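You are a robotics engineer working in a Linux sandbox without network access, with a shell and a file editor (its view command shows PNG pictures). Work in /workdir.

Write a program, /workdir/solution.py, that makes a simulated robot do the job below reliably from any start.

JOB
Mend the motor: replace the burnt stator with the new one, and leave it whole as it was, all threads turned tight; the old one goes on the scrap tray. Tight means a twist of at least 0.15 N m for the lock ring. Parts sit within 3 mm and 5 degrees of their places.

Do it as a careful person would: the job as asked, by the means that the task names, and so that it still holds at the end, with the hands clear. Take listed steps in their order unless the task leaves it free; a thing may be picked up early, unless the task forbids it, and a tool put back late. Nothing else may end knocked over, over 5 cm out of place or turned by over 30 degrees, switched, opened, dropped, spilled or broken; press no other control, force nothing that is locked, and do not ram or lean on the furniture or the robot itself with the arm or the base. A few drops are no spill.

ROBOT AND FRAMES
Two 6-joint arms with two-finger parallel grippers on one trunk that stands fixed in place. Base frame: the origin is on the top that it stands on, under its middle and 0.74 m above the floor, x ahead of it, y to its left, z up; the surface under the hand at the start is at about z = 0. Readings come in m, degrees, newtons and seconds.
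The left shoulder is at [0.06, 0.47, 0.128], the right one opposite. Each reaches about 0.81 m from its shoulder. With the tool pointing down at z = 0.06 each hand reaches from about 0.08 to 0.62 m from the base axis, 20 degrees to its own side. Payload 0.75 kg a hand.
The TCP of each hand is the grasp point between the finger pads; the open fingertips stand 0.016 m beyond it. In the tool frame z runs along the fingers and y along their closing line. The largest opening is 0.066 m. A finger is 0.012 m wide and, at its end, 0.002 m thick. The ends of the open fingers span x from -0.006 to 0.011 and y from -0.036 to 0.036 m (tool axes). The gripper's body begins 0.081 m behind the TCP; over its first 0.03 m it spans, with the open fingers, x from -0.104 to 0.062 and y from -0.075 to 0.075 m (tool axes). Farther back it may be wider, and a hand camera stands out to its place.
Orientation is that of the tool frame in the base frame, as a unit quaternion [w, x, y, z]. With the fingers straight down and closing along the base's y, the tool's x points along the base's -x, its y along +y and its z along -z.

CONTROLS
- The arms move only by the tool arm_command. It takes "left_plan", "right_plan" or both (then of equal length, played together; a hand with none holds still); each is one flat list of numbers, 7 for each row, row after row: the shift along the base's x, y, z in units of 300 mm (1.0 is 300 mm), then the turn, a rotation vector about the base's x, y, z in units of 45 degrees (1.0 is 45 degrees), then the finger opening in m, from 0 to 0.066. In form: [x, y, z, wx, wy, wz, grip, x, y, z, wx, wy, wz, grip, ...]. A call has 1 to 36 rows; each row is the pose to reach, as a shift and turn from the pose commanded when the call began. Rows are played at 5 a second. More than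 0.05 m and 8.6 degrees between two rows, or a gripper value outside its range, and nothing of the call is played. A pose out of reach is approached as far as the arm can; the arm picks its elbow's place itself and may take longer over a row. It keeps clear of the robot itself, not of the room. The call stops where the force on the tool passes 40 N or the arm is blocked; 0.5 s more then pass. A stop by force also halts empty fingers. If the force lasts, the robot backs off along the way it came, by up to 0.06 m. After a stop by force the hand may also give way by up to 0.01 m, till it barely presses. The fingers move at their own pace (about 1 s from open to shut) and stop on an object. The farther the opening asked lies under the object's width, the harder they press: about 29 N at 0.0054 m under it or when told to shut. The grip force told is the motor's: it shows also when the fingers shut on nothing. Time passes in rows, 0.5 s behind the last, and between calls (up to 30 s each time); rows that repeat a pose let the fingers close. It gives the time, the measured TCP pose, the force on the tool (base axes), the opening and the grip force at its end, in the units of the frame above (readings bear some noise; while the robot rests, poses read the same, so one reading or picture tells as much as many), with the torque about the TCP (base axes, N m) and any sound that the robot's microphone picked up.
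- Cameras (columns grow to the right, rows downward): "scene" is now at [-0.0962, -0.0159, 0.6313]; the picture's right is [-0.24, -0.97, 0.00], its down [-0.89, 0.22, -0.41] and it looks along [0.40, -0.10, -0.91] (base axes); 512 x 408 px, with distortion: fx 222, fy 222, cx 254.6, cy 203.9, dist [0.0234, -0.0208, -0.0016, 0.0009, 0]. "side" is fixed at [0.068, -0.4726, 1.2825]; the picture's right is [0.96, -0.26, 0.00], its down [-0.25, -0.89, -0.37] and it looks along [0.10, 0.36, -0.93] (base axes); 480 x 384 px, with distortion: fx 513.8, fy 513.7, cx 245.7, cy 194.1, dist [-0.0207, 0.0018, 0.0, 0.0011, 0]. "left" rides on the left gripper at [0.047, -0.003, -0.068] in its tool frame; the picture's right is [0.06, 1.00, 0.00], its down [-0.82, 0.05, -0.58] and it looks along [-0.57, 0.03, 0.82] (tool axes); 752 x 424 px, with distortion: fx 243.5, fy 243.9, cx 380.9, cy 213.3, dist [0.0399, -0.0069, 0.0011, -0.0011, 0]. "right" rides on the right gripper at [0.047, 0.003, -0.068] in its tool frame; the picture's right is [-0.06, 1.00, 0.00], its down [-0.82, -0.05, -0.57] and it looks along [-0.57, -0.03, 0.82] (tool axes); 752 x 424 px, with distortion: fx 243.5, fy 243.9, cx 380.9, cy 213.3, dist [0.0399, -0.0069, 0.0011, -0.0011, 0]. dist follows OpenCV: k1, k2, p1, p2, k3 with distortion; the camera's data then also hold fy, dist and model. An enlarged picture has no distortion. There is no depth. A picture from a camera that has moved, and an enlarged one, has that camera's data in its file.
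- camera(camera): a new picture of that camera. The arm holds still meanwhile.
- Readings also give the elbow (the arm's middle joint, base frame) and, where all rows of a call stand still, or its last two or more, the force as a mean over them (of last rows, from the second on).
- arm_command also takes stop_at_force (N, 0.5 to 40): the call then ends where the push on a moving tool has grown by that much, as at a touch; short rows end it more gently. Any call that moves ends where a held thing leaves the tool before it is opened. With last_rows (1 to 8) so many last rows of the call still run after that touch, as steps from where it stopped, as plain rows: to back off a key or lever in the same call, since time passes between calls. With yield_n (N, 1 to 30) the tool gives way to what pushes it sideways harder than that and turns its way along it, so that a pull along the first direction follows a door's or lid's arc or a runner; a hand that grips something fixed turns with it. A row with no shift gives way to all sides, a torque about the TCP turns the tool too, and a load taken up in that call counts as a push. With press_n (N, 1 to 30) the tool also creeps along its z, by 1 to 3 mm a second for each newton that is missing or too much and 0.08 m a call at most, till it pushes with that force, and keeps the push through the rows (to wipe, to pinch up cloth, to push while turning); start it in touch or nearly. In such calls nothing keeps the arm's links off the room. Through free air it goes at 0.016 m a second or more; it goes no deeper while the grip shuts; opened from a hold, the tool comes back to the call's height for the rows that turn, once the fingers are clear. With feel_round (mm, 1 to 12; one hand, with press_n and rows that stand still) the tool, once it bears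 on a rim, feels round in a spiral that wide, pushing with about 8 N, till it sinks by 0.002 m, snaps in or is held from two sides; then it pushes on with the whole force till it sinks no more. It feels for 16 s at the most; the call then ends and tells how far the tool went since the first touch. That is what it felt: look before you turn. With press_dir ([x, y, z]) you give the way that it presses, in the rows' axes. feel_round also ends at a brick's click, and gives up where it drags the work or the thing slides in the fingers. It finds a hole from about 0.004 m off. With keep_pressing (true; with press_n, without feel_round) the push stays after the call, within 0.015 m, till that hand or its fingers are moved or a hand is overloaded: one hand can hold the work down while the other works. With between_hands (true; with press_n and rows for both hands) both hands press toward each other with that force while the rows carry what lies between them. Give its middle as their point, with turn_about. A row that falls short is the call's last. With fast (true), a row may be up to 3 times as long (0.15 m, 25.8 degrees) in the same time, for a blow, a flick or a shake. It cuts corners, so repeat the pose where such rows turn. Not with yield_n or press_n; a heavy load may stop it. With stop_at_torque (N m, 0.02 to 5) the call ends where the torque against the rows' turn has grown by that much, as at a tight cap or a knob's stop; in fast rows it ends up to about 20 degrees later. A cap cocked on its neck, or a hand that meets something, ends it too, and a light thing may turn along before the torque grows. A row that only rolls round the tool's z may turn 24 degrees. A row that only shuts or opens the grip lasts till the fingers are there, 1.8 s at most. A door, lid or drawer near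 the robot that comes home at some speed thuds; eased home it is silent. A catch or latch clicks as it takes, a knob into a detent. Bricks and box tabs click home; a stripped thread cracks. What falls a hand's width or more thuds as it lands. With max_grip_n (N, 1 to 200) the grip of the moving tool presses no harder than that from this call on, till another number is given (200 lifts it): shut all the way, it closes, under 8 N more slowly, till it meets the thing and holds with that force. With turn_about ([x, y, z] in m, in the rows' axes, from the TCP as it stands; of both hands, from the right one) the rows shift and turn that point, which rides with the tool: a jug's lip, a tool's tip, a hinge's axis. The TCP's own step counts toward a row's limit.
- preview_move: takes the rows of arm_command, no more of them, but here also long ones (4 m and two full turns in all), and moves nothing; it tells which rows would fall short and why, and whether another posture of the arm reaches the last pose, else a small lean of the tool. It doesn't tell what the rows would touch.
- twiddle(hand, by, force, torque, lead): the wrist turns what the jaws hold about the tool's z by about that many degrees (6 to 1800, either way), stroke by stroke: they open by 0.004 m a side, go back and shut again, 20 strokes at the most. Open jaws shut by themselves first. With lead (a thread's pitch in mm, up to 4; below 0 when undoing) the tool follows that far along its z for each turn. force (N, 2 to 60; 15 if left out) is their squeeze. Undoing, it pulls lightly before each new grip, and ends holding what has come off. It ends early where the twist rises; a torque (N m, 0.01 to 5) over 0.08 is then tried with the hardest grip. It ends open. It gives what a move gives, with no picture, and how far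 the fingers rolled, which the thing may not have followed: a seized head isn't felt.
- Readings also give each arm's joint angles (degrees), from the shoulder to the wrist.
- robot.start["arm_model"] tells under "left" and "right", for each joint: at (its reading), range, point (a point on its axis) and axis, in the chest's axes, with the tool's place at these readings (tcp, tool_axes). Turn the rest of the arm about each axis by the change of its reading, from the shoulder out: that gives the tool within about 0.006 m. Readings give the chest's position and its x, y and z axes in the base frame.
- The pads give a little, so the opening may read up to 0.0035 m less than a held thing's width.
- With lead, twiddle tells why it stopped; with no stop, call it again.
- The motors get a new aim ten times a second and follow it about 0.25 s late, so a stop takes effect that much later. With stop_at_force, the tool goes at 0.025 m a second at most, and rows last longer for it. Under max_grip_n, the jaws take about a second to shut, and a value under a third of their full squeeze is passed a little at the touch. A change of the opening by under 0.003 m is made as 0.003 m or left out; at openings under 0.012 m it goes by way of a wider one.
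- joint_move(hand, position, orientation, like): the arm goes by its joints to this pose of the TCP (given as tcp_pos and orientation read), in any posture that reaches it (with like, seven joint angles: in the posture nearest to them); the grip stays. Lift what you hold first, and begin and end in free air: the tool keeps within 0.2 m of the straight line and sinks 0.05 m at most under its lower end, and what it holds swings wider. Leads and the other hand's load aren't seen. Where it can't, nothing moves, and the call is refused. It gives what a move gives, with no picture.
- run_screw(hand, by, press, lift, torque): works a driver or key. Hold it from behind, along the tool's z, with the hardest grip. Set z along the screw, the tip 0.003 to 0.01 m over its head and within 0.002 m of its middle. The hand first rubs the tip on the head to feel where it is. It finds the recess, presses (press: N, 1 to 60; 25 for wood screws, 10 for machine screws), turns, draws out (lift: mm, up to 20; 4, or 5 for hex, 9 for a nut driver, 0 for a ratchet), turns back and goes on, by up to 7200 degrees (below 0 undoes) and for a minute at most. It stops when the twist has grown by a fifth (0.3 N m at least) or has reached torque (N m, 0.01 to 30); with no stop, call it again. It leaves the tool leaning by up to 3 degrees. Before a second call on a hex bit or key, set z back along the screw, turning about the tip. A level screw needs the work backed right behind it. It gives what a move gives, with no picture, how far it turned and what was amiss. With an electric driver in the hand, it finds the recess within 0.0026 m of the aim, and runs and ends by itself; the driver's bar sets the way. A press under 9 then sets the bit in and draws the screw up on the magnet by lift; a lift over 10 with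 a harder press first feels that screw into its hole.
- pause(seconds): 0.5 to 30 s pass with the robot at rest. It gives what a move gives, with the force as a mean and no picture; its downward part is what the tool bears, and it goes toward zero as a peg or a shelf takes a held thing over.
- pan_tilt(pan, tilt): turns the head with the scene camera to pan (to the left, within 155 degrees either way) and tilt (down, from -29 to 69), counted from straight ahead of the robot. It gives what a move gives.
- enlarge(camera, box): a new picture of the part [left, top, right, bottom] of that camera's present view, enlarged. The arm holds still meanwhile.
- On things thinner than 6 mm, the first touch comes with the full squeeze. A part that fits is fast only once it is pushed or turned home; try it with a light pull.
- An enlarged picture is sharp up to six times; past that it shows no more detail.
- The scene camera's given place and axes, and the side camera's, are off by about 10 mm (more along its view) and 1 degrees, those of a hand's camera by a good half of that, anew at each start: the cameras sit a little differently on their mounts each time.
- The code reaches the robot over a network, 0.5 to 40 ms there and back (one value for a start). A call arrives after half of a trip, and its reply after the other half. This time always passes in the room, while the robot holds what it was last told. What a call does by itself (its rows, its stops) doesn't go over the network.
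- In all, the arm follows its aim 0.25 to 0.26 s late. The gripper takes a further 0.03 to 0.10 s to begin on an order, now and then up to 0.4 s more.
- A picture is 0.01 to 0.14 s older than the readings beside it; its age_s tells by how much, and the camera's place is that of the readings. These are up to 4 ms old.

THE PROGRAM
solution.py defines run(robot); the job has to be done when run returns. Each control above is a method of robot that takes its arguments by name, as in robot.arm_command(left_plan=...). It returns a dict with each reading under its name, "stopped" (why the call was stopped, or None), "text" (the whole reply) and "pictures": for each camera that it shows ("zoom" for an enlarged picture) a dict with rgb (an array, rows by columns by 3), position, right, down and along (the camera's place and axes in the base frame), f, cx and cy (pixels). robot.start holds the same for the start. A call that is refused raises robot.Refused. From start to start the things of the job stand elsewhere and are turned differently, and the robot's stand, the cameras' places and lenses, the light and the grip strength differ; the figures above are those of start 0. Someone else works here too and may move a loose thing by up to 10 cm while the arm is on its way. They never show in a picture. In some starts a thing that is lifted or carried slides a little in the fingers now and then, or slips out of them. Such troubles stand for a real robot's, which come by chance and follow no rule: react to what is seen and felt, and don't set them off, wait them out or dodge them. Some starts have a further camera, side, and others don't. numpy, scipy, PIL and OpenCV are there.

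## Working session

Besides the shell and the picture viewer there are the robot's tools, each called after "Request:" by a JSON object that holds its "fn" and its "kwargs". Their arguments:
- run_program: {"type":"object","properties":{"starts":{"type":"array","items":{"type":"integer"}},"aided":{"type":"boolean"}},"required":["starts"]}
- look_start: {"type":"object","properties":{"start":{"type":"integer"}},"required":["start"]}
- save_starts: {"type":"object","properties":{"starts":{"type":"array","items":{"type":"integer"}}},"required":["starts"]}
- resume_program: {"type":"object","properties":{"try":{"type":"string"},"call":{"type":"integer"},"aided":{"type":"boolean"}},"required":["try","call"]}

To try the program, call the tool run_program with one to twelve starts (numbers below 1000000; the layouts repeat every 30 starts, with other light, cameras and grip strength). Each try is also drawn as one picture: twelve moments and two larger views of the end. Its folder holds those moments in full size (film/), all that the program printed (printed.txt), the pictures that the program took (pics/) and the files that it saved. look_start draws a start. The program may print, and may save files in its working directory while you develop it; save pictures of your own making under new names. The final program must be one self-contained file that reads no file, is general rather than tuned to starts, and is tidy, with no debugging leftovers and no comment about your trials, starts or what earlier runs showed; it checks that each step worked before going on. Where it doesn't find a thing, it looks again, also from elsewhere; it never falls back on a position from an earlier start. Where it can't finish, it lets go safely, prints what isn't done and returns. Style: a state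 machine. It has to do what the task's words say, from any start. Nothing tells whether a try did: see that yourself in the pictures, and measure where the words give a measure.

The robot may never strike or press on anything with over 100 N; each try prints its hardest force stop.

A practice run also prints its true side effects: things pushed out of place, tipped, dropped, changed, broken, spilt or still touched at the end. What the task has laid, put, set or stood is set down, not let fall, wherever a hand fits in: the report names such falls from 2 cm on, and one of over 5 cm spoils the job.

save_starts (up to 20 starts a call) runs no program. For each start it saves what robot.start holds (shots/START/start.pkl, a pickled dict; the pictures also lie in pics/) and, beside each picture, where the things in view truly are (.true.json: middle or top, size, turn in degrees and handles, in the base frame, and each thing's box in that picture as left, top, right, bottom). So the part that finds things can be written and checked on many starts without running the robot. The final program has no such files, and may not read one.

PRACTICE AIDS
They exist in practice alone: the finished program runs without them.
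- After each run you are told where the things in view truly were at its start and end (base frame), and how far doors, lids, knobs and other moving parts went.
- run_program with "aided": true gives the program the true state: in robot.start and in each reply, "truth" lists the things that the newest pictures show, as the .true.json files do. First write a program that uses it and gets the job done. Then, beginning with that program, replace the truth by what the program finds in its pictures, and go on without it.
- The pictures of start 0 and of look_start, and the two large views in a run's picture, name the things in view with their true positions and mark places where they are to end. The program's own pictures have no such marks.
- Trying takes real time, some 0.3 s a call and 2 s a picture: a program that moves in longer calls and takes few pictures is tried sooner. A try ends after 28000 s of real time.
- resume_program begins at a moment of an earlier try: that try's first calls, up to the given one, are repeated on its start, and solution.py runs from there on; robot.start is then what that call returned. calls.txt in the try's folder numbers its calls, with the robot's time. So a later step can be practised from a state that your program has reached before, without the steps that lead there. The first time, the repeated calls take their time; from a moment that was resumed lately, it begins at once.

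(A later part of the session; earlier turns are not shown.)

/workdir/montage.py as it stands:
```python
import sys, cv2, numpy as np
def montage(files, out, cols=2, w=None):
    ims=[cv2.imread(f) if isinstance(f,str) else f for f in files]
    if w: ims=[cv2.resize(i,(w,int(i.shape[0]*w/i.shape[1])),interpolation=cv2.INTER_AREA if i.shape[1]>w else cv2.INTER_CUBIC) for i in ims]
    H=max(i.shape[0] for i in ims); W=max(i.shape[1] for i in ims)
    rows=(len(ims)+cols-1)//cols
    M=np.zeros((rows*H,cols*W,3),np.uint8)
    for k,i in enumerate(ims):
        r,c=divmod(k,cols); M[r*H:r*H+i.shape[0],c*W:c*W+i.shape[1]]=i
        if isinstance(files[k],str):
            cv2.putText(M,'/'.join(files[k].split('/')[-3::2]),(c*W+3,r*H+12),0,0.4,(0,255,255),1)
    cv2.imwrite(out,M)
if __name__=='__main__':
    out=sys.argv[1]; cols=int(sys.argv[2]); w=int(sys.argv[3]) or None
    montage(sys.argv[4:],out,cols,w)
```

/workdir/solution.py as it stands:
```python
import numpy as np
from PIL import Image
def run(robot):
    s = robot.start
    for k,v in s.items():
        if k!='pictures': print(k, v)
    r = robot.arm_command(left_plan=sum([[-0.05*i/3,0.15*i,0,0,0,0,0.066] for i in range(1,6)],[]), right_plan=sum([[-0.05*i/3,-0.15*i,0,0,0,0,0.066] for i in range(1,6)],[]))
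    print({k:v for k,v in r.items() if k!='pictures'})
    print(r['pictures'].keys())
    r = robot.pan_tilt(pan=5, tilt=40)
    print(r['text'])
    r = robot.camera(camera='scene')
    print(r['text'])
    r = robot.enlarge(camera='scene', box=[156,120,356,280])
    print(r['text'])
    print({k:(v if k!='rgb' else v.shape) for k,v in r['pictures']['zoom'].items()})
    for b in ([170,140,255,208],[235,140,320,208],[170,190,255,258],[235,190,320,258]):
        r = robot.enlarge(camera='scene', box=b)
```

View /workdir/v/a.png

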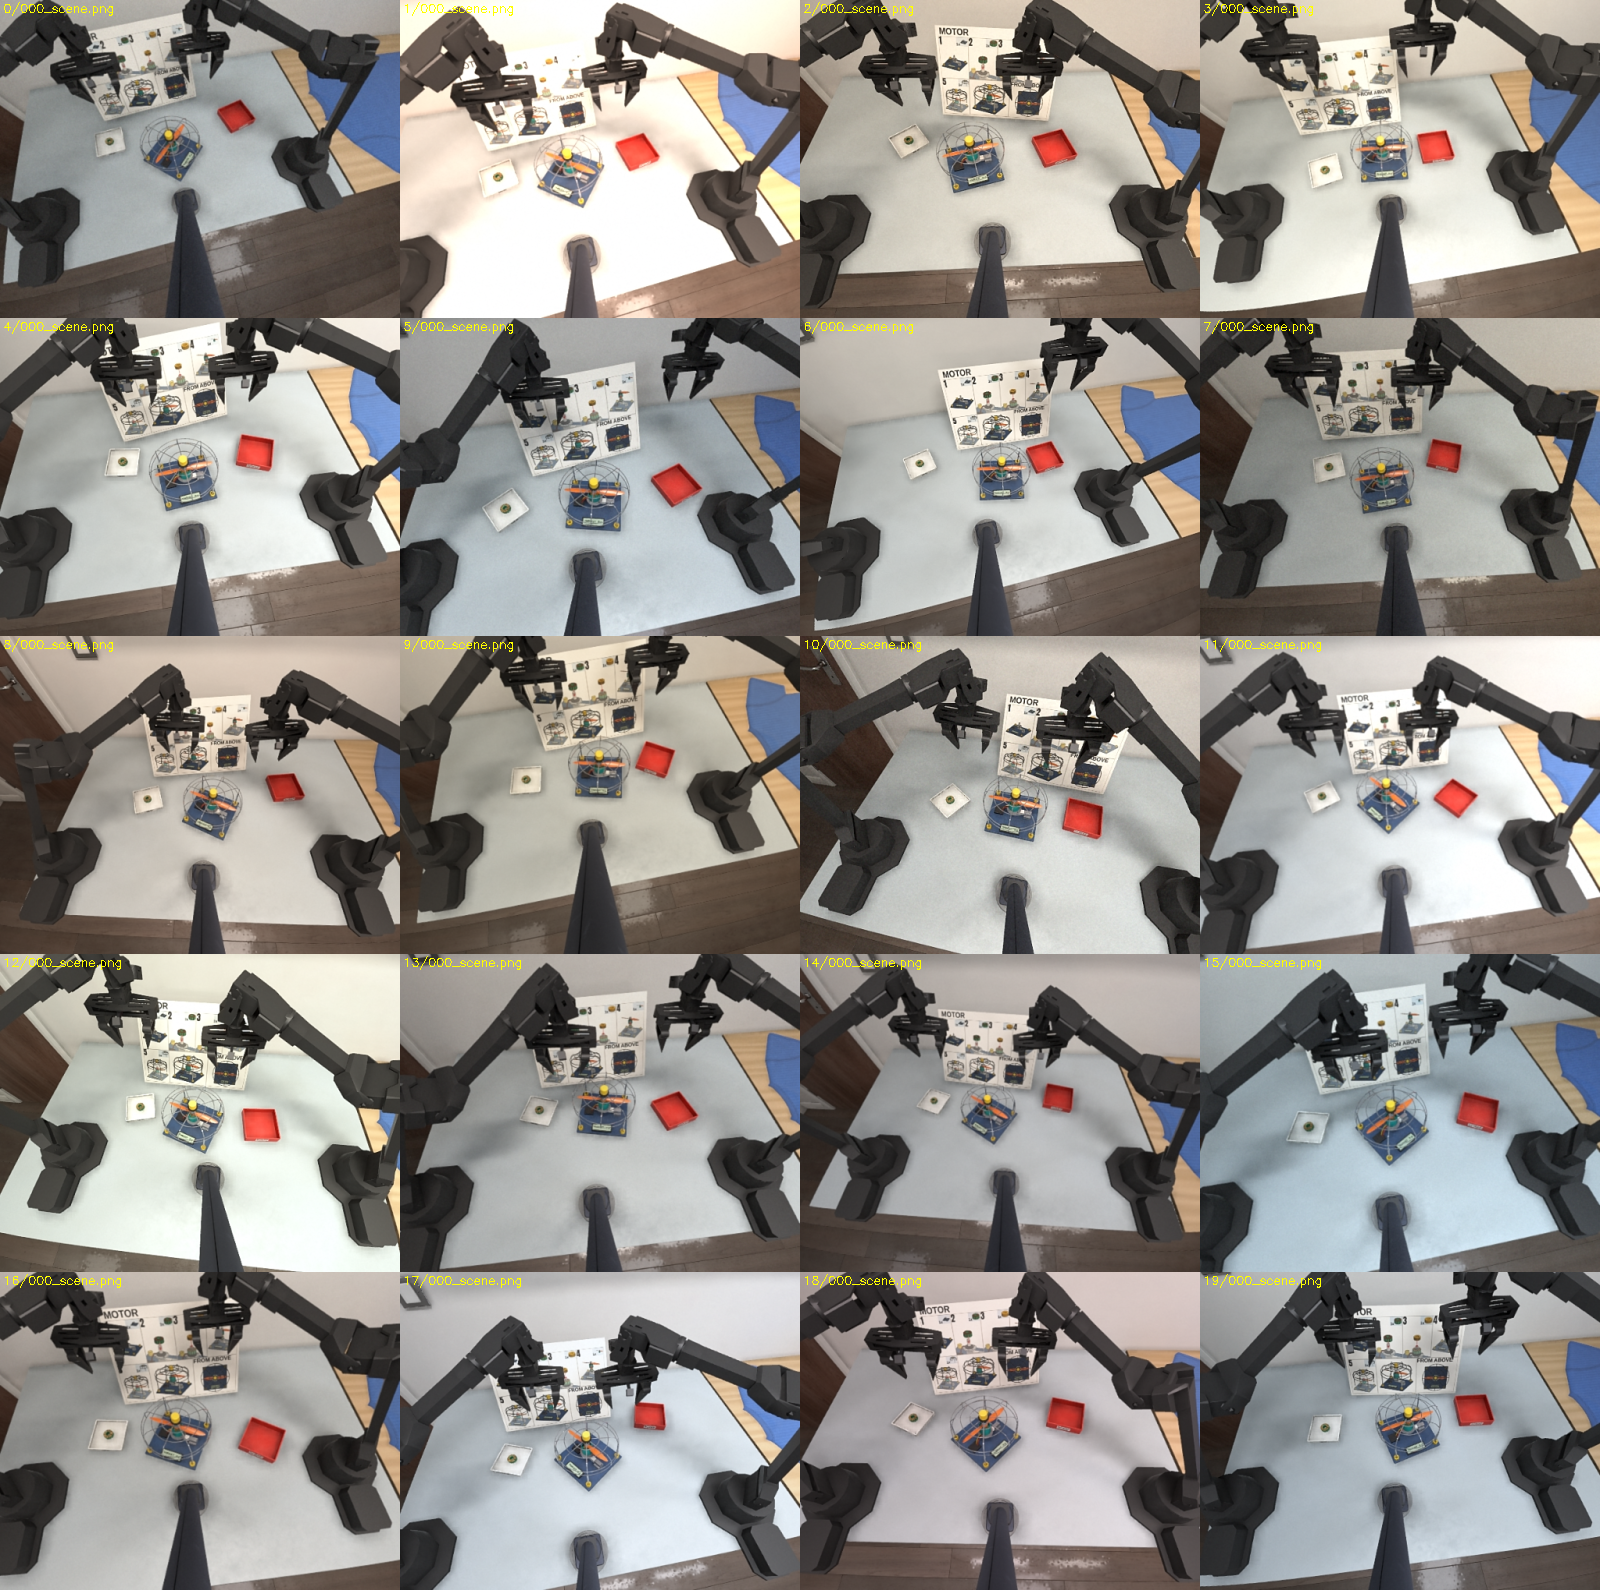

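```bash
cd /workdir; cat > lib0.py <<'EOF'
import numpy as np, cv2, pickle, json
from scipy.spatial.transform import Rotation as Rot
np.set_printoptions(precision=4, suppress=True, linewidth=160)
def quatR(q): return Rot.from_quat([q[1],q[2],q[3],q[0]]).as_matrix()
def rv(v): return Rot.from_rotvec(v).as_matrix()
def rlog(R): return Rot.from_matrix(R).as_rotvec()
def Rz(d): return rv([0,0,np.radians(d)])
DOWN=np.diag([-1.,1,-1])
class Dev:
    def __init__(s,robot):
        s.robot=robot; s.r=robot.start; s.grip={h:min(.066,s.r[h+'_grip_width']+0.0001) for h in('left','right')}; s.log=[]
        s.truth={}
        s.up(s.r)
    def up(s,r):
        if 'left_tcp_pos' in r: s.r=r
        for t in r.get('truth',[]) or []:
            if 'centre' in t: s.truth[t['name']]=t
        return r
    def pose(s,h): return np.array(s.r[h+'_tcp_pos']),quatR(s.r[h+'_orientation'])
    def rel(s,h,d=(0,0,0),w=(0,0,0),grip=None,step=0.03,astep=7,hold=0,**kw):
        d=np.array(d,float); w=np.array(w,float)
        if grip is not None: s.grip[h]=grip
        n=max(1,int(np.ceil(max(np.linalg.norm(d)/step,np.degrees(np.linalg.norm(w))/astep))))
        rows=[]
        for i in list(range(1,n+1))+[n]*hold:
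            rows+=list(d*i/n/0.3)+list(np.degrees(w)*i/n/45)+[s.grip[h]]
        r=s.up(s.robot.arm_command(**{h+'_plan':[float(x) for x in rows]},**kw))
        if r['stopped']: print('STOP',r['stopped'])
        return r
    def to(s,h,p,R=None,n=1,**kw):
        for i in range(n):
            p0,R0=s.pose(h)
            w=rlog(R@R0.T) if R is not None else np.zeros(3)
            r=s.rel(h,np.array(p)-p0,w,**kw)
        return r
    def show(s,h,tag=''):
        p,R=s.pose(h); r=s.r
        print(f"{tag} t={r['time']} p={p*1000} tilt={np.degrees(rlog(R@DOWN.T)).round(1)} F={r[h+'_ft_force']} T={r[h+'_torque']} w={r[h+'_grip_width']} gf={r[h+'_grip_force']} q={r[h+'_joint angles']}", r.get('sound',''))
    def cam(s,c,box=None):
        r=s.robot.camera(camera=c) if box is None else s.robot.enlarge(camera=c,box=[int(b) for b in box])
        s.up(r)
        pic=r['pictures'][c if box is None else 'zoom']
        s.log.append(dict(cam=c,box=box,pic={k:v for k,v in pic.items() if k!='rgb'},read={k:v for k,v in s.r.items() if k not in('pictures','text','truth')},truth=dict(s.truth)))
        return pic
    def save(s): pickle.dump(s.log,open('log.pkl','wb'))
def camR(pic): return np.array([pic['right'],pic['down'],pic['along']],float).T
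def proj(pic,P):
    q=(np.atleast_2d(P)-pic['position'])@camR(pic)
    return np.c_[pic['cx']+pic['f']*q[:,0]/q[:,2],pic['cy']+pic['f']*q[:,1]/q[:,2]]
EOF
cat > e.py <<'EOF'
def run(robot):
    D=Dev(robot)
    c=np.array(D.truth['thrust stand']['centre']); 
    D.to('left',[0.25,0.3,0.25],DOWN)
    D.show('left')
    h='right'
    for k in range(3):
        D.to(h,[c[0],c[1],0.20],DOWN); D.show(h)
    r=robot.camera(camera=h); print(r['text'], r.keys(), {k:v for k,v in r['pictures'][h].items() if k!='rgb'})
    D.cam(h,[226,20,526,240])
    # small steps
    for d in [(1,0,0)]*6+[(-1,0,0)]*8+[(0,1,0)]*6+[(0,-1,0)]*8+[(0,0,1)]*6+[(0,0,-1)]*8:
        D.rel(h,np.array(d)*0.002); D.show(h,str(d))
    D.rel(h,grip=0.0); D.show(h); D.cam(h); D.cam(h,[316,150,441,235])
    D.rel(h,grip=0.03); D.show(h); D.cam(h)
    D.rel(h,grip=0.066)
    pic=D.cam('scene'); u,v=proj(pic,[c[0],c[1],0.07])[0]
    D.to(h,[0.25,-0.3,0.25],DOWN)
    D.cam('scene',[u-45,v-40,u+45,v+40])
    D.to(h,[0.20,-0.2,0.07],Rz(90)@rv([0,-0.6,0])@DOWN); D.show(h)
    pic=D.cam(h); u,v=proj(pic,[c[0],c[1],0.07])[0]
    D.cam(h,[u-150,v-110,u+150,v+110])
    D.cam(h,[u-63,v-45,u+63,v+45])
    D.save()
EOF
cat lib0.py e.py > solution.py
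```

```text
(no output)
```

Request:
{"fn": "run_program", "kwargs": {"starts": [2], "aided": true}}

```text
start 2: the program ran to its end; ended at 46 s after 61 calls; force stops 0; side effects: none; picture: runs/003_start2/film.png
truly, at the start (base frame, m): thrust stand middle [0.26, 0.059, 0.043], turned -76.0 degrees; new stator middle [0.365, 0.297, 0.012], turned -54.0 degrees; lock ring middle [0.26, 0.059, 0.08], turned -76.0 degrees; propeller rotor middle [0.26, 0.059, 0.087], turned -76.0 degrees; wire guard middle [0.26, 0.059, 0.085], turned -76.0 degrees; burnt stator middle [0.26, 0.059, 0.069], turned -76.0 degrees; scrap tray top [0.313, -0.227, 0.004], turned -74.0 degrees; scrap tray middle [0.313, -0.227, 0.014], turned -74.0 degrees; motor leaflet middle [0.566, -0.033, 0.133], turned -96.0 degrees; spares tray middle [0.365, 0.297, 0.007], turned -54.0 degrees
truly, at the end (base frame, m): thrust stand middle [0.26, 0.059, 0.043], turned -76.0 degrees; new stator middle [0.365, 0.297, 0.012], turned -54.0 degrees; lock ring middle [0.26, 0.059, 0.08], turned -76.0 degrees; propeller rotor middle [0.26, 0.059, 0.087], turned -76.0 degrees; wire guard middle [0.26, 0.059, 0.085], turned -76.0 degrees; burnt stator middle [0.26, 0.059, 0.069], turned -76.0 degrees; scrap tray top [0.313, -0.227, 0.004], turned -74.0 degrees; scrap tray middle [0.313, -0.227, 0.014], turned -74.0 degrees; spares tray middle [0.365, 0.297, 0.007], turned -54.0 degrees; motor leaflet middle [0.566, -0.033, 0.133], turned -96.0 degrees
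0.6, 0.0, 33.5, -0.1, 107.4, 67.1] 
(0, 0, 1) t=27.7 p=[264.8  11.5 205.9] tilt=[-1.   0.3 -0.2] F=[-2.2, -4.9, -3.5] T=[0.05, -0.05, -0.09] w=0.0659 gf=0.1 q=[67.0, 40.6, 0.0, 32.3, -0.1, 108.2, 67.1] 
(0, 0, 1) t=28.5 p=[264.5  11.2 212.1] tilt=[-0.6  0.1 -0.2] F=[-5.2, -10.6, -4.5] T=[0.08, -0.05, -0.07] w=0.0659 gf=0.1 q=[67.0, 40.6, 0.0, 31.0, -0.1, 109.0, 67.1] 
(0, 0, 1) t=29.2 p=[264.4  10.9 215.8] tilt=[-0.3  0.  -0.2] F=[-5.2, -12.2, -5.3] T=[0.12, -0.09, -0.06] w=0.0659 gf=0.1 q=[67.0, 40.6, 0.0, 30.2, -0.1, 109.5, 67.1] 
(0, 0, 1) t=29.9 p=[264.4  10.8 218.1] tilt=[-0.2  0.  -0.2] F=[-6.3, -11.9, -5.4] T=[0.03, -0.05, -0.1] w=0.0659 gf=0.1 q=[67.0, 40.9, 0.0, 29.2, -0.1, 110.2, 67.1] 
(0, 0, -1) t=30.6 p=[264.9  11.3 217.6] tilt=[-0.2  0.  -0.2] F=[-2.7, -6.3, -1.6] T=[-0.09, 0.01, -0.04] w=0.0659 gf=0.0 q=[67.0, 41.1, 0.0, 29.0, -0.1, 110.2, 67.1] 
(0, 0, -1) t=31.4 p=[265.5  12.8 216.2] tilt=[ 0.  -0.1 -0.2] F=[0.2, 4.1, 3.5] T=[-0.07, 0.03, -0.08] w=0.0659 gf=0.1 q=[67.0, 41.1, 0.0, 29.3, -0.1, 109.6, 67.1] 
(0, 0, -1) t=32.2 p=[265.4  12.9 208.8] tilt=[-0.6  0.1 -0.2] F=[4.0, 9.7, 2.7] T=[-0.1, 0.03, -0.12] w=0.0659 gf=0.0 q=[67.0, 41.0, 0.0, 30.9, -0.1, 108.7, 67.1] 
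(0, 0, -1) t=32.9 p=[265.9  13.6 201.8] tilt=[-1.   0.3 -0.2] F=[5.2, 13.4, 4.6] T=[-0.06, 0.01, -0.07] w=0.0659 gf=0.1 q=[67.0, 41.0, 0.0, 32.3, -0.1, 107.8, 67.1] 
(0, 0, -1) t=33.7 p=[266.   13.7 199.3] tilt=[-1.1  0.3 -0.2] F=[5.3, 13.5, 4.5] T=[-0.04, 0.05, -0.07] w=0.0659 gf=0.1 q=[67.0, 41.0, 0.0, 32.9, -0.1, 107.4, 67.1] 
(0, 0, -1) t=34.4 p=[265.9  13.8 197. ] tilt=[-1.1  0.5 -0.2] F=[6.7, 13.6, 4.8] T=[-0.07, 0.04, -0.07] w=0.0659 gf=0.0 q=[67.0, 40.9, 0.0, 33.5, -0.1, 106.9, 67.1] 
(0, 0, -1) t=35.1 p=[265.8  13.1 195.5] tilt=[-1.1  0.3 -0.2] F=[5.1, 15.5, 4.4] T=[-0.13, 0.0, -0.1] w=0.0659 gf=0.1 q=[67.0, 40.2, 0.0, 35.0, -0.1, 105.9, 67.1] 
(0, 0, -1) t=35.9 p=[265.8  13.3 193.5] tilt=[-1.3  0.3 -0.2] F=[5.0, 15.0, 4.2] T=[-0.09, 0.03, -0.09] w=0.0659 gf=0.0 q=[67.0, 40.1, 0.0, 35.7, -0.1, 105.5, 67.1] 
 t=37.4 p=[265.9  11.9 194.2] tilt=[-1.   0.2  0.1] F=[2.3, 7.3, 0.8] T=[-0.08, 0.03, -0.05] w=0.0 gf=23.8 q=[66.9, 39.5, 0.0, 36.6, -0.2, 105.0, 66.8] 
 t=38.6 p=[265.9  11.4 194.5] tilt=[-1.1  0.2  0. ] F=[-1.2, -0.6, -2.3] T=[0.1, 0.01, -0.01] w=0.03 gf=0.1 q=[66.9, 39.5, 0.0, 36.6, -0.2, 105.2, 66.8] 
 t=46.3 p=[ 197.9 -203.    71.5] tilt=[ 27.7 -26.3  87.4] F=[0.5, 1.4, 3.4] T=[-0.04, 0.09, 0.02] w=0.0659 gf=0.0 q=[47.5, -14.4, 0.0, 145.5, 48.0, 32.0, -80.7]
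```

```bash
cd /workdir; cut -c1-330 runs/003_start2/printed.txt | head -45 | sed 's/w=0.0659 gf=0.. //'; ls runs/003_start2/pics runs/003_start2; python3 montage.py v/a.png 2 0 $(ls runs/003_start2/pics/*.png | grep -v 000_)
```

```text
 t=1.7 p=[249.6 297.3 252.3] tilt=[-0.1  0.1  0. ] F=[2.5, -3.4, 2.6] T=[0.09, 0.02, 0.1] q=[42.2, -19.2, 0.0, 105.1, 0.2, 94.1, 42.1] 
 t=3.4 p=[278.1  18.5 210.6] tilt=[-0.3  0.   0.2] F=[-1.6, -3.8, -0.4] T=[0.06, -0.08, 0.05] q=[66.0, 50.0, 0.0, 13.3, -0.2, 117.1, 65.7] 
 t=4.2 p=[278.6  19.2 209.2] tilt=[-0.3 -0.1  0. ] F=[-1.6, -2.5, 0.7] T=[0.05, -0.1, 0.08] q=[66.0, 50.4, 0.0, 12.8, -0.2, 117.1, 65.9] 
 t=4.9 p=[277.5  20.2 207.6] tilt=[-0.3 -0.1  0. ] F=[0.4, -2.7, 1.0] T=[0.08, -0.06, 0.08] q=[66.1, 50.6, 0.0, 12.6, -0.2, 117.1, 66.0] 
taken dict_keys(['stopped', 'text', 'taken', 'truth', 'pictures']) {'position': array([0.2274, 0.0245, 0.2728]), 'right': array([ 0.0576,  0.9983, -0.0075]), 'down': array([ 0.8164, -0.0428,  0.576 ]), 'along': array([ 0.5746, -0.0394, -0.8175]), 'f': 243.5, 'cx': 380.9, 'cy': 213.3, 'fy': 243.9, 'dist': array([ 0.0399, -0.0069,
(1, 0, 0) t=5.7 p=[277.4  20.3 207.4] tilt=[-0.3  0.   0. ] F=[-0.5, -3.3, 0.9] T=[0.09, -0.09, 0.05] q=[66.1, 50.7, 0.0, 12.6, -0.2, 117.1, 66.0] 
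(1, 0, 0) t=6.4 p=[277.4  20.3 207.4] tilt=[-0.3  0.   0. ] F=[-1.1, -1.5, 0.8] T=[0.06, -0.07, -0.03] q=[66.1, 50.7, 0.0, 12.4, -0.1, 117.2, 66.0] 
(1, 0, 0) t=7.2 p=[277.4  20.3 207.4] tilt=[-0.3  0.   0. ] F=[-1.1, -1.6, 1.1] T=[0.06, -0.09, -0.02] q=[66.1, 50.8, 0.0, 12.4, -0.1, 117.2, 66.0] 
(1, 0, 0) t=7.9 p=[277.4  20.4 207.1] tilt=[-0.3  0.   0. ] F=[-1.4, -2.3, 0.8] T=[-0.04, -0.03, -0.02] q=[66.1, 50.8, 0.0, 12.3, -0.1, 117.2, 66.0] 
(1, 0, 0) t=8.6 p=[277.9  20.2 207.1] tilt=[-0.3  0.  -0.1] F=[-2.0, -1.3, 1.4] T=[-0.03, 0.01, -0.08] q=[66.1, 50.8, 0.0, 12.3, -0.1, 117.2, 66.0] 
(1, 0, 0) t=9.3 p=[280.3  19.4 207.3] tilt=[-0.2  0.  -0.2] F=[-1.1, -1.4, 0.0] T=[0.01, -0.05, -0.14] q=[65.8, 50.8, 0.0, 12.3, -0.1, 117.2, 66.0] 
(-1, 0, 0) t=10.1 p=[280.3  19.4 207.3] tilt=[-0.2  0.  -0.2] F=[-1.3, -1.9, 1.5] T=[0.03, -0.06, -0.08] q=[65.8, 50.8, 0.0, 12.3, -0.1, 117.2, 66.0] 
(-1, 0, 0) t=10.8 p=[280.3  19.4 207.3] tilt=[-0.2  0.  -0.2] F=[-0.5, -1.9, 1.0] T=[0.03, -0.04, 0.01] q=[65.8, 50.8, 0.0, 12.2, -0.1, 117.2, 66.0] 
(-1, 0, 0) t=11.5 p=[280.3  19.4 207.3] tilt=[-0.2  0.  -0.2] F=[-0.3, -1.8, 0.1] T=[0.06, -0.09, 0.02] q=[65.8, 50.9, 0.0, 12.2, -0.1, 117.2, 66.0] 
(-1, 0, 0) t=12.2 p=[278.8  20.1 207.2] tilt=[-0.2  0.  -0.1] F=[1.6, -0.2, 1.9] T=[-0.04, -0.01, 0.08] q=[66.0, 51.0, 0.0, 12.0, -0.1, 117.3, 66.0] 
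(-1, 0, 0) t=13.0 p=[276.5  21.4 197.4] tilt=[-1.1  0.3  0. ] F=[4.7, 8.7, 1.7] T=[-0.09, -0.03, 0.02] q=[66.3, 48.7, 0.0, 18.5, -0.1, 114.0, 66.1] 
(-1, 0, 0) t=13.7 p=[274.1  21.5 197.3] tilt=[-1.1  0.3  0. ] F=[5.4, 11.2, 2.9] T=[-0.1, -0.01, 0.09] q=[66.5, 47.5, 0.0, 21.0, -0.1, 112.8, 66.4] 
(-1, 0, 0) t=14.4 p=[272.7  21.4 197.8] tilt=[-1.1  0.3  0. ] F=[4.9, 9.7, 2.8] T=[-0.11, 0.05, 0.08] q=[66.6, 47.0, 0.0, 21.8, -0.1, 112.4, 66.5] 
(-1, 0, 0) t=15.2 p=[270.1  21.5 197.5] tilt=[-1.1  0.3  0. ] F=[5.7, 12.8, 4.1] T=[-0.09, 0.0, 0.1] q=[66.9, 46.1, 0.0, 23.6, -0.1, 111.5, 66.8] 
(0, 1, 0) t=15.9 p=[268.8  21.  206.5] tilt=[-0.5  0.   0. ] F=[-3.2, -9.5, -3.9] T=[0.05, -0.04, 0.04] q=[67.0, 46.1, 0.0, 21.8, -0.1, 112.6, 66.9] 
(0, 1, 0) t=16.6 p=[269.3  23.5 207.8] tilt=[-0.5  0.   0. ] F=[-1.3, -4.7, -0.5] T=[0.02, -0.05, 0.14] q=[67.1, 49.8, 0.0, 14.1, -0.1, 116.3, 67.0] 
(0, 1, 0) t=17.4 p=[269.7  24.2 206.9] tilt=[-0.5  0.   0. ] F=[-1.3, -2.8, -0.3] T=[0.06, -0.05, 0.07] q=[67.1, 50.2, 0.0, 13.6, -0.1, 116.5, 67.0] 
(0, 1, 0) t=18.1 p=[269.7  24.3 207. ] tilt=[-0.3  0.   0. ] F=[-0.5, -3.9, 0.0] T=[0.07, -0.02, 0.06] q=[67.1, 50.2, 0.0, 13.6, -0.1, 116.5, 67.0] 
(0, 1, 0) t=18.8 p=[268.7  24.9 206.1] tilt=[-0.3  0.   0. ] F=[-0.2, -2.9, 0.4] T=[0.04, -0.06, 0.13] q=[67.2, 50.6, 0.0, 13.0, -0.1, 116.7, 67.1] 
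(0, 1, 0) t=19.5 p=[268.7  25.  206.1] tilt=[-0.3  0.   0. ] F=[-1.1, -3.3, 0.9] T=[0.08, -0.08, 0.11] q=[67.2, 50.6, 0.0, 13.0, -0.1, 116.7, 67.1] 
(0, -1, 0) t=20.3 p=[268.7  25.  206.1] tilt=[-0.3  0.   0. ] F=[0.8, -0.2, 0.5] T=[-0.05, -0.03, 0.08] q=[67.2, 50.7, 0.0, 12.9, -0.1, 116.8, 67.1] 
(0, -1, 0) t=21.0 p=[268.1  24.2 196.4] tilt=[-1.1  0.3 -0.1] F=[4.4, 10.8, 2.7] T=[-0.05, 0.01, 0.07] q=[67.2, 47.2, 0.0, 21.6, -0.1, 112.3, 67.2] 
(0, -1, 0) t=21.8 p=[267.6  22.7 195.3] tilt=[-1.1  0.5 -0.1] F=[5.8, 13.0, 3.5] T=[-0.09, 0.02, 0.04] q=[67.2, 45.7, 0.0, 24.7, -0.1, 110.8, 67.2] 
(0, -1, 0) t=22.5 p=[267.   21.2 196. ] tilt=[-1.1  0.3 -0.1] F=[6.0, 14.0, 3.4] T=[-0.14, 0.01, -0.03] q=[67.2, 44.7, 0.0, 26.6, -0.1, 110.0, 67.2] 
(0, -1, 0) t=23.3 p=[266.   18.8 196.5] tilt=[-1.1  0.5 -0.1] F=[5.6, 14.3, 3.9] T=[-0.03, 0.01, -0.03] q=[67.2, 43.2, 0.0, 29.3, -0.1, 108.8, 67.2] 
(0, -1, 0) t=24.1 p=[265.6  18.  196.8] tilt=[-1.1  0.3 -0.1] F=[4.9, 14.4, 4.2] T=[-0.05, -0.01, -0.05] q=[67.2, 42.5, 0.0, 30.6, -0.1, 108.1, 67.2] 
(0, -1, 0) t=24.8 p=[264.7  15.9 197.1] tilt=[-1.1  0.5 -0.1] F=[5.5, 14.5, 4.3] T=[-0.07, 0.03, -0.07] q=[67.2, 41.5, 0.0, 32.3, -0.1, 107.4, 67.2] 
(0, -1, 0) t=25.6 p=[265.4  13.7 197.5] tilt=[-1.1  0.3 -0.2] F=[6.2, 14.9, 3.9] T=[-0.08, 0.0, -0.04] q=[67.0, 40.6, 0.0, 33.9, -0.1, 106.7, 67.2] 
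(0, 0, 1) t=26.3 p=[264.8  12.2 197.8] tilt=[-1.5  0.5 -0.2] F=[-2.5, -2.6, -3.9] T=[0.08, -0.05, -0.06] q=[67.0, 40.6, 0.0, 33.9, -0.1, 107.1, 67.2] 
(0, 0, 1) t=27.0 p=[264.8  11.8 199.6] tilt=[-1.4  0.5 -0.2] F=[-2.5, -3.5, -2.6] T=[0.04, -0.04, -0.08] q=[67.0, 40.6, 0.0, 33.5, -0.1, 107.4, 67.1] 
(0, 0, 1) t=27.7 p=[264.8  11.5 205.9] tilt=[-1.   0.3 -0.2] F=[-2.2, -4.9, -3.5] T=[0.05, -0.05, -0.09] q=[67.0, 40.6, 0.0, 32.3, -0.1, 108.2, 67.1] 
(0, 0, 1) t=28.5 p=[264.5  11.2 212.1] tilt=[-0.6  0.1 -0.2] F=[-5.2, -10.6, -4.5] T=[0.08, -0.05, -0.07] q=[67.0, 40.6, 0.0, 31.0, -0.1, 109.0, 67.1] 
(0, 0, 1) t=29.2 p=[264.4  10.9 215.8] tilt=[-0.3  0.  -0.2] F=[-5.2, -12.2, -5.3] T=[0.12, -0.09, -0.06] q=[67.0, 40.6, 0.0, 30.2, -0.1, 109.5, 67.1] 
(0, 0, 1) t=29.9 p=[264.4  10.8 218.1] tilt=[-0.2  0.  -0.2] F=[-6.3, -11.9, -5.4] T=[0.03, -0.05, -0.1] q=[67.0, 40.9, 0.0, 29.2, -0.1, 110.2, 67.1] 
(0, 0, -1) t=30.6 p=[264.9  11.3 217.6] tilt=[-0.2  0.  -0.2] F=[-2.7, -6.3, -1.6] T=[-0.09, 0.01, -0.04] q=[67.0, 41.1, 0.0, 29.0, -0.1, 110.2, 67.1] 
(0, 0, -1) t=31.4 p=[265.5  12.8 216.2] tilt=[ 0.  -0.1 -0.2] F=[0.2, 4.1, 3.5] T=[-0.07, 0.03, -0.08] q=[67.0, 41.1, 0.0, 29.3, -0.1, 109.6, 67.1] 
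(0, 0, -1) t=32.2 p=[265.4  12.9 208.8] tilt=[-0.6  0.1 -0.2] F=[4.0, 9.7, 2.7] T=[-0.1, 0.03, -0.12] q=[67.0, 41.0, 0.0, 30.9, -0.1, 108.7, 67.1] 
(0, 0, -1) t=32.9 p=[265.9  13.6 201.8] tilt=[-1.   0.3 -0.2] F=[5.2, 13.4, 4.6] T=[-0.06, 0.01, -0.07] q=[67.0, 41.0, 0.0, 32.3, -0.1, 107.8, 67.1] 
(0, 0, -1) t=33.7 p=[266.   13.7 199.3] tilt=[-1.1  0.3 -0.2] F=[5.3, 13.5, 4.5] T=[-0.04, 0.05, -0.07] q=[67.0, 41.0, 0.0, 32.9, -0.1, 107.4, 67.1] 
(0, 0, -1) t=34.4 p=[265.9  13.8 197. ] tilt=[-1.1  0.5 -0.2] F=[6.7, 13.6, 4.8] T=[-0.07, 0.04, -0.07] q=[67.0, 40.9, 0.0, 33.5, -0.1, 106.9, 67.1] 
runs/003_start2:
calls.txt
film
film.png
log.pkl
pics
printed.txt
solution.py

runs/003_start2/pics:
000_left.json
000_left.png
000_right.json
000_right.png
000_scene.json
000_scene.png
000_side.json
000_side.png
005_right.json
005_right.png
006_zoom.json
006_zoom.png
057_right.json
057_right.png
058_zoom.json
058_zoom.png
060_right.json
060_right.png
062_scene.json
062_scene.png
064_zoom.json
064_zoom.png
067_right.json
067_right.png
068_zoom.json
068_zoom.png
069_zoom.json
069_zoom.png
```

View /workdir/v/a.png

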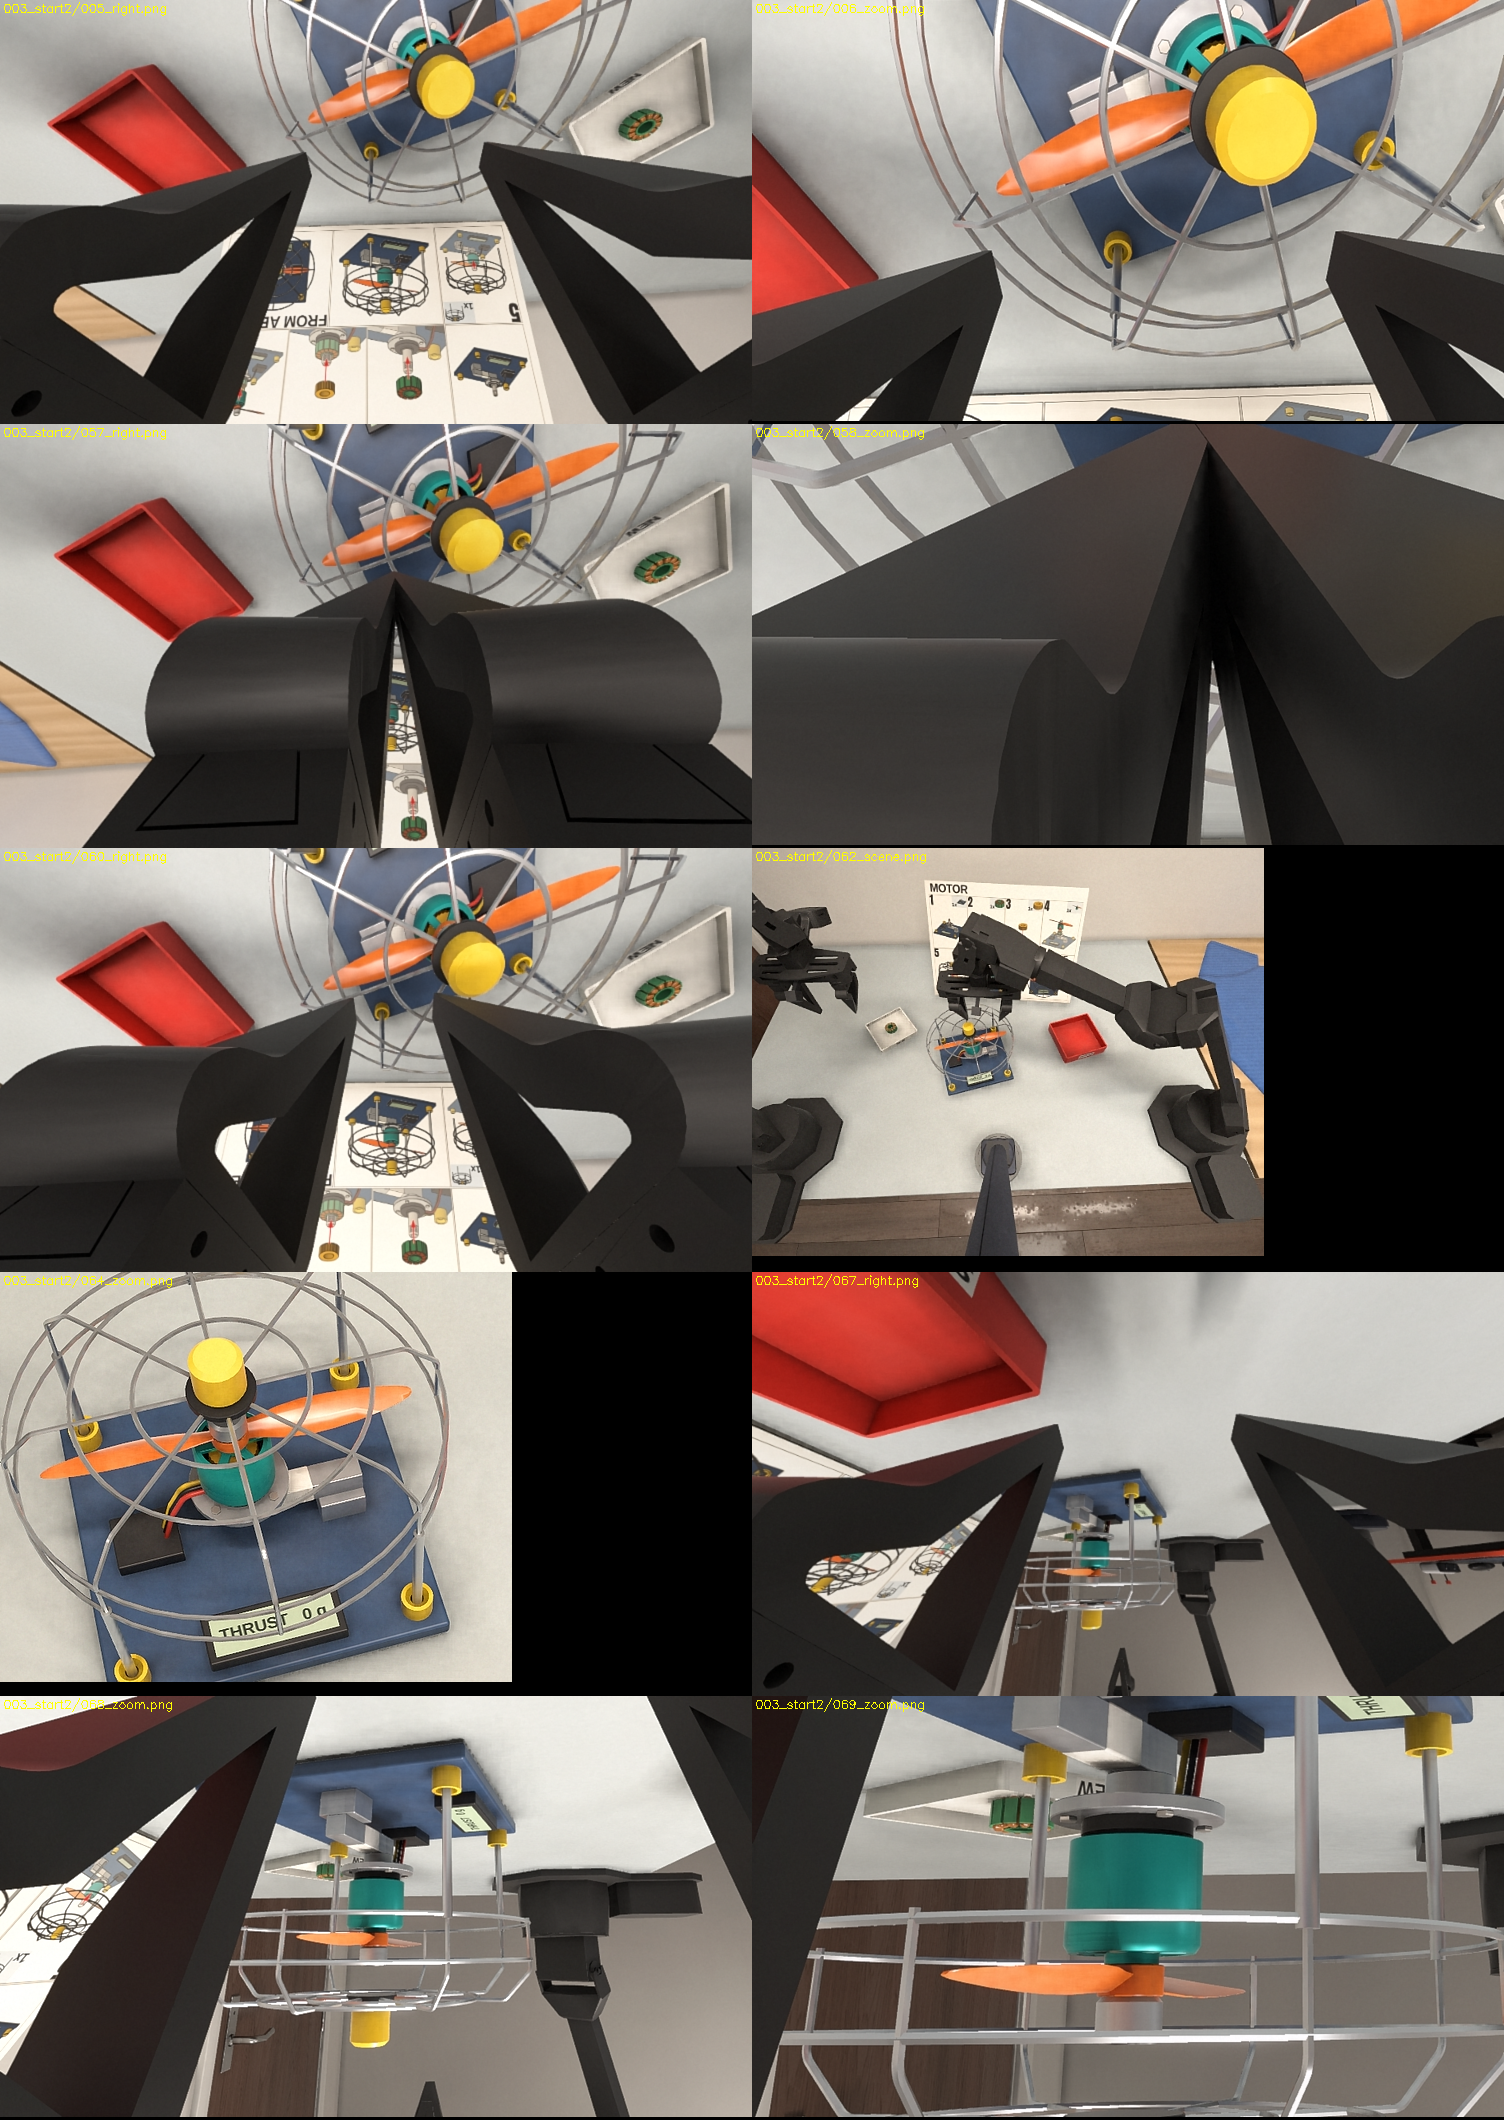

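```bash
cd /workdir; cat > e.py <<'EOF'
def run(robot):
    D=Dev(robot)
    for w in (0.066,0.04):
        D.rel('right',grip=w,hold=1); D.cam('right',[270,110,520,251])
    # fingers seen from the other hand
    D.to('left',[0.25,0.16,0.25],Rz(-90)@rv([0,-0.96,0])@DOWN,n=2)
    D.to('right',[0.25,-0.02,0.25],DOWN,n=2)
    p=D.cam('left'); u,v=proj(p,D.pose('right')[0]+[0,0,0.03])[0]
    D.cam('left',[u-110,v-70,u+110,v+70])
    D.to('right',[0.25,-0.02,0.25],Rz(90)@DOWN,n=2)
    D.cam('left',[u-110,v-70,u+110,v+70])
    D.to('left',[0.25,0.3,0.25],DOWN,n=1)
    h='right'
    D.to(h,[0.2,-0.15,0.2],DOWN,n=1)
    D.to(h,[0.12,-0.17,0.1],DOWN,n=1)
    c=np.zeros(3); p0=D.pose(h)[0]
    def go(d,**kw):
        nonlocal c
        c=c+d; D.rel(h,np.array(d)/1000,**kw); p,R=D.pose(h)
        print(d,kw,'cmd',c,'meas',((p-p0)*1000).round(1),'tilt',np.degrees(rlog(R@DOWN.T)).round(1),D.r[h+'_ft_force'])
    go([0,0,0]);go([0,0,0],hold=5);go([0,0,0],hold=5)
    for ax in np.eye(3):
        for s in (2,2,2,2,0,-2,-2,-2,-2,-2,-2,0,4): go(ax*s)
    for ax in np.eye(3):
        for s in (2,2,-2,-2,-2,2): go(ax*s,hold=5)
    D.save()
EOF
cat lib0.py e.py > solution.py
```

```text
(no output)
```

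Request:
{"fn": "run_program", "kwargs": {"starts": [2], "aided": true}}

```text
start 2: the program ran to its end; ended at 85 s after 76 calls; force stops 0; side effects: none; picture: runs/004_start2/film.png
truly, at the start (base frame, m): thrust stand middle [0.26, 0.059, 0.043], turned -76.0 degrees; new stator middle [0.365, 0.297, 0.012], turned -54.0 degrees; lock ring middle [0.26, 0.059, 0.08], turned -76.0 degrees; propeller rotor middle [0.26, 0.059, 0.087], turned -76.0 degrees; wire guard middle [0.26, 0.059, 0.085], turned -76.0 degrees; burnt stator middle [0.26, 0.059, 0.069], turned -76.0 degrees; scrap tray top [0.313, -0.227, 0.004], turned -74.0 degrees; scrap tray middle [0.313, -0.227, 0.014], turned -74.0 degrees; motor leaflet middle [0.566, -0.033, 0.133], turned -96.0 degrees; spares tray middle [0.365, 0.297, 0.007], turned -54.0 degrees
truly, at the end (base frame, m): thrust stand middle [0.26, 0.059, 0.043], turned -76.0 degrees; new stator middle [0.365, 0.297, 0.012], turned -54.0 degrees; propeller rotor middle [0.26, 0.059, 0.087], turned -76.0 degrees; wire guard middle [0.26, 0.059, 0.085], turned -76.0 degrees; scrap tray top [0.313, -0.227, 0.004], turned -74.0 degrees; scrap tray middle [0.313, -0.227, 0.014], turned -74.0 degrees; spares tray middle [0.365, 0.297, 0.007], turned -54.0 degrees; motor leaflet middle [0.566, -0.033, 0.133], turned -96.0 degrees
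[-0.9 -0.7 -0.3] [-0.8, -0.6, -1.8]
[-0. -0. -2.] {} cmd [0. 0. 4.] meas [ 1.2 -1.   4.6] tilt [-0.6 -0.8 -0.2] [-0.3, 0.7, -1.3]
[-0. -0. -2.] {} cmd [0. 0. 2.] meas [1.6 0.3 4.6] tilt [-0.2 -0.9 -0.3] [0.9, 2.7, 1.7]
[-0. -0. -2.] {} cmd [0. 0. 0.] meas [1.8 1.2 4. ] tilt [ 0.1 -0.9 -0.3] [1.3, 2.9, 1.8]
[-0. -0. -2.] {} cmd [ 0.  0. -2.] meas [2.  1.5 3. ] tilt [ 0.3 -1.  -0.3] [0.5, -0.2, 1.4]
[-0. -0. -2.] {} cmd [ 0.  0. -4.] meas [1.7 0.8 0.8] tilt [ 0.3 -1.  -0.3] [-0.2, 1.5, 2.5]
[0. 0. 0.] {} cmd [ 0.  0. -4.] meas [1.6 0.6 0.6] tilt [ 0.3 -1.  -0.3] [0.5, 0.9, 2.0]
[0. 0. 4.] {} cmd [0. 0. 0.] meas [ 1.2 -1.   0.5] tilt [-0.2 -0.9 -0.3] [-1.1, -1.8, -0.9]
[2. 0. 0.] {'hold': 5} cmd [2. 0. 0.] meas [ 1.9 -1.   0.7] tilt [-0.2 -0.9 -0.3] [-1.7, -3.5, -1.2]
[2. 0. 0.] {'hold': 5} cmd [4. 0. 0.] meas [ 3.7 -1.4  0.7] tilt [-0.2 -0.7 -0.3] [-2.4, -1.7, -1.4]
[-2. -0. -0.] {'hold': 5} cmd [2. 0. 0.] meas [ 3.7 -1.4  0.8] tilt [-0.2 -0.7 -0.3] [-0.2, -0.6, 0.0]
[-2. -0. -0.] {'hold': 5} cmd [0. 0. 0.] meas [ 3.7 -1.4  0.8] tilt [-0.2 -0.7 -0.3] [0.7, 0.5, 0.6]
[-2. -0. -0.] {'hold': 5} cmd [-2.  0.  0.] meas [ 0.9 -0.8  0.8] tilt [-0.2 -0.7 -0.1] [1.0, 0.4, 0.2]
[2. 0. 0.] {'hold': 5} cmd [0. 0. 0.] meas [ 0.9 -0.7  0.8] tilt [-0.2 -0.7 -0.1] [-0.5, 0.8, -0.7]
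[0. 2. 0.] {'hold': 5} cmd [0. 2. 0.] meas [ 0.9 -0.6  0.9] tilt [-0.2 -0.7 -0.1] [-1.1, -4.6, -1.7]
[0. 2. 0.] {'hold': 5} cmd [0. 4. 0.] meas [ 1.1  0.4 -0.1] tilt [-0.5 -0.6 -0.1] [-1.8, -5.0, -0.9]
[-0. -2. -0.] {'hold': 5} cmd [0. 2. 0.] meas [1.2 0.5 0. ] tilt [-0.3 -0.6 -0.1] [-0.1, -0.8, -1.3]
[-0. -2. -0.] {'hold': 5} cmd [0. 0. 0.] meas [1.2 0.4 0.1] tilt [-0.3 -0.6 -0.1] [0.9, 5.1, -0.5]
[-0. -2. -0.] {'hold': 5} cmd [ 0. -2.  0.] meas [ 0.9 -1.5 -0.3] tilt [-0.5 -0.6 -0.1] [1.3, 5.7, -0.3]
[0. 2. 0.] {'hold': 5} cmd [0. 0. 0.] meas [ 0.8 -1.6 -0.2] tilt [-0.5 -0.6 -0.1] [0.1, 1.1, -0.6]
[0. 0. 2.] {'hold': 5} cmd [0. 0. 2.] meas [ 0.6 -2.4  0. ] tilt [-0.7 -0.5 -0.1] [-1.3, -2.8, -3.4]
[0. 0. 2.] {'hold': 5} cmd [0. 0. 4.] meas [ 0.6 -2.7  0.6] tilt [-0.9 -0.5 -0.1] [-0.2, -2.3, -2.4]
[-0. -0. -2.] {'hold': 5} cmd [0. 0. 2.] meas [ 0.8 -2.4  0.8] tilt [-0.8 -0.5 -0.1] [0.4, -1.5, -0.9]
[-0. -0. -2.] {'hold': 5} cmd [0. 0. 0.] meas [ 0.9 -1.1  0.9] tilt [-0.3 -0.6 -0.2] [-1.1, -0.2, -0.7]
[-0. -0. -2.] {'hold': 5} cmd [ 0.  0. -2.] meas [1.3 0.2 0.9] tilt [ 0.  -0.7 -0.2] [0.2, 0.5, 0.8]
[0. 0. 2.] {'hold': 5} cmd [0. 0. 0.] meas [ 1.3 -0.5  0.8] tilt [-0.2 -0.6 -0.2] [0.4, 0.8, -1.1]
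```

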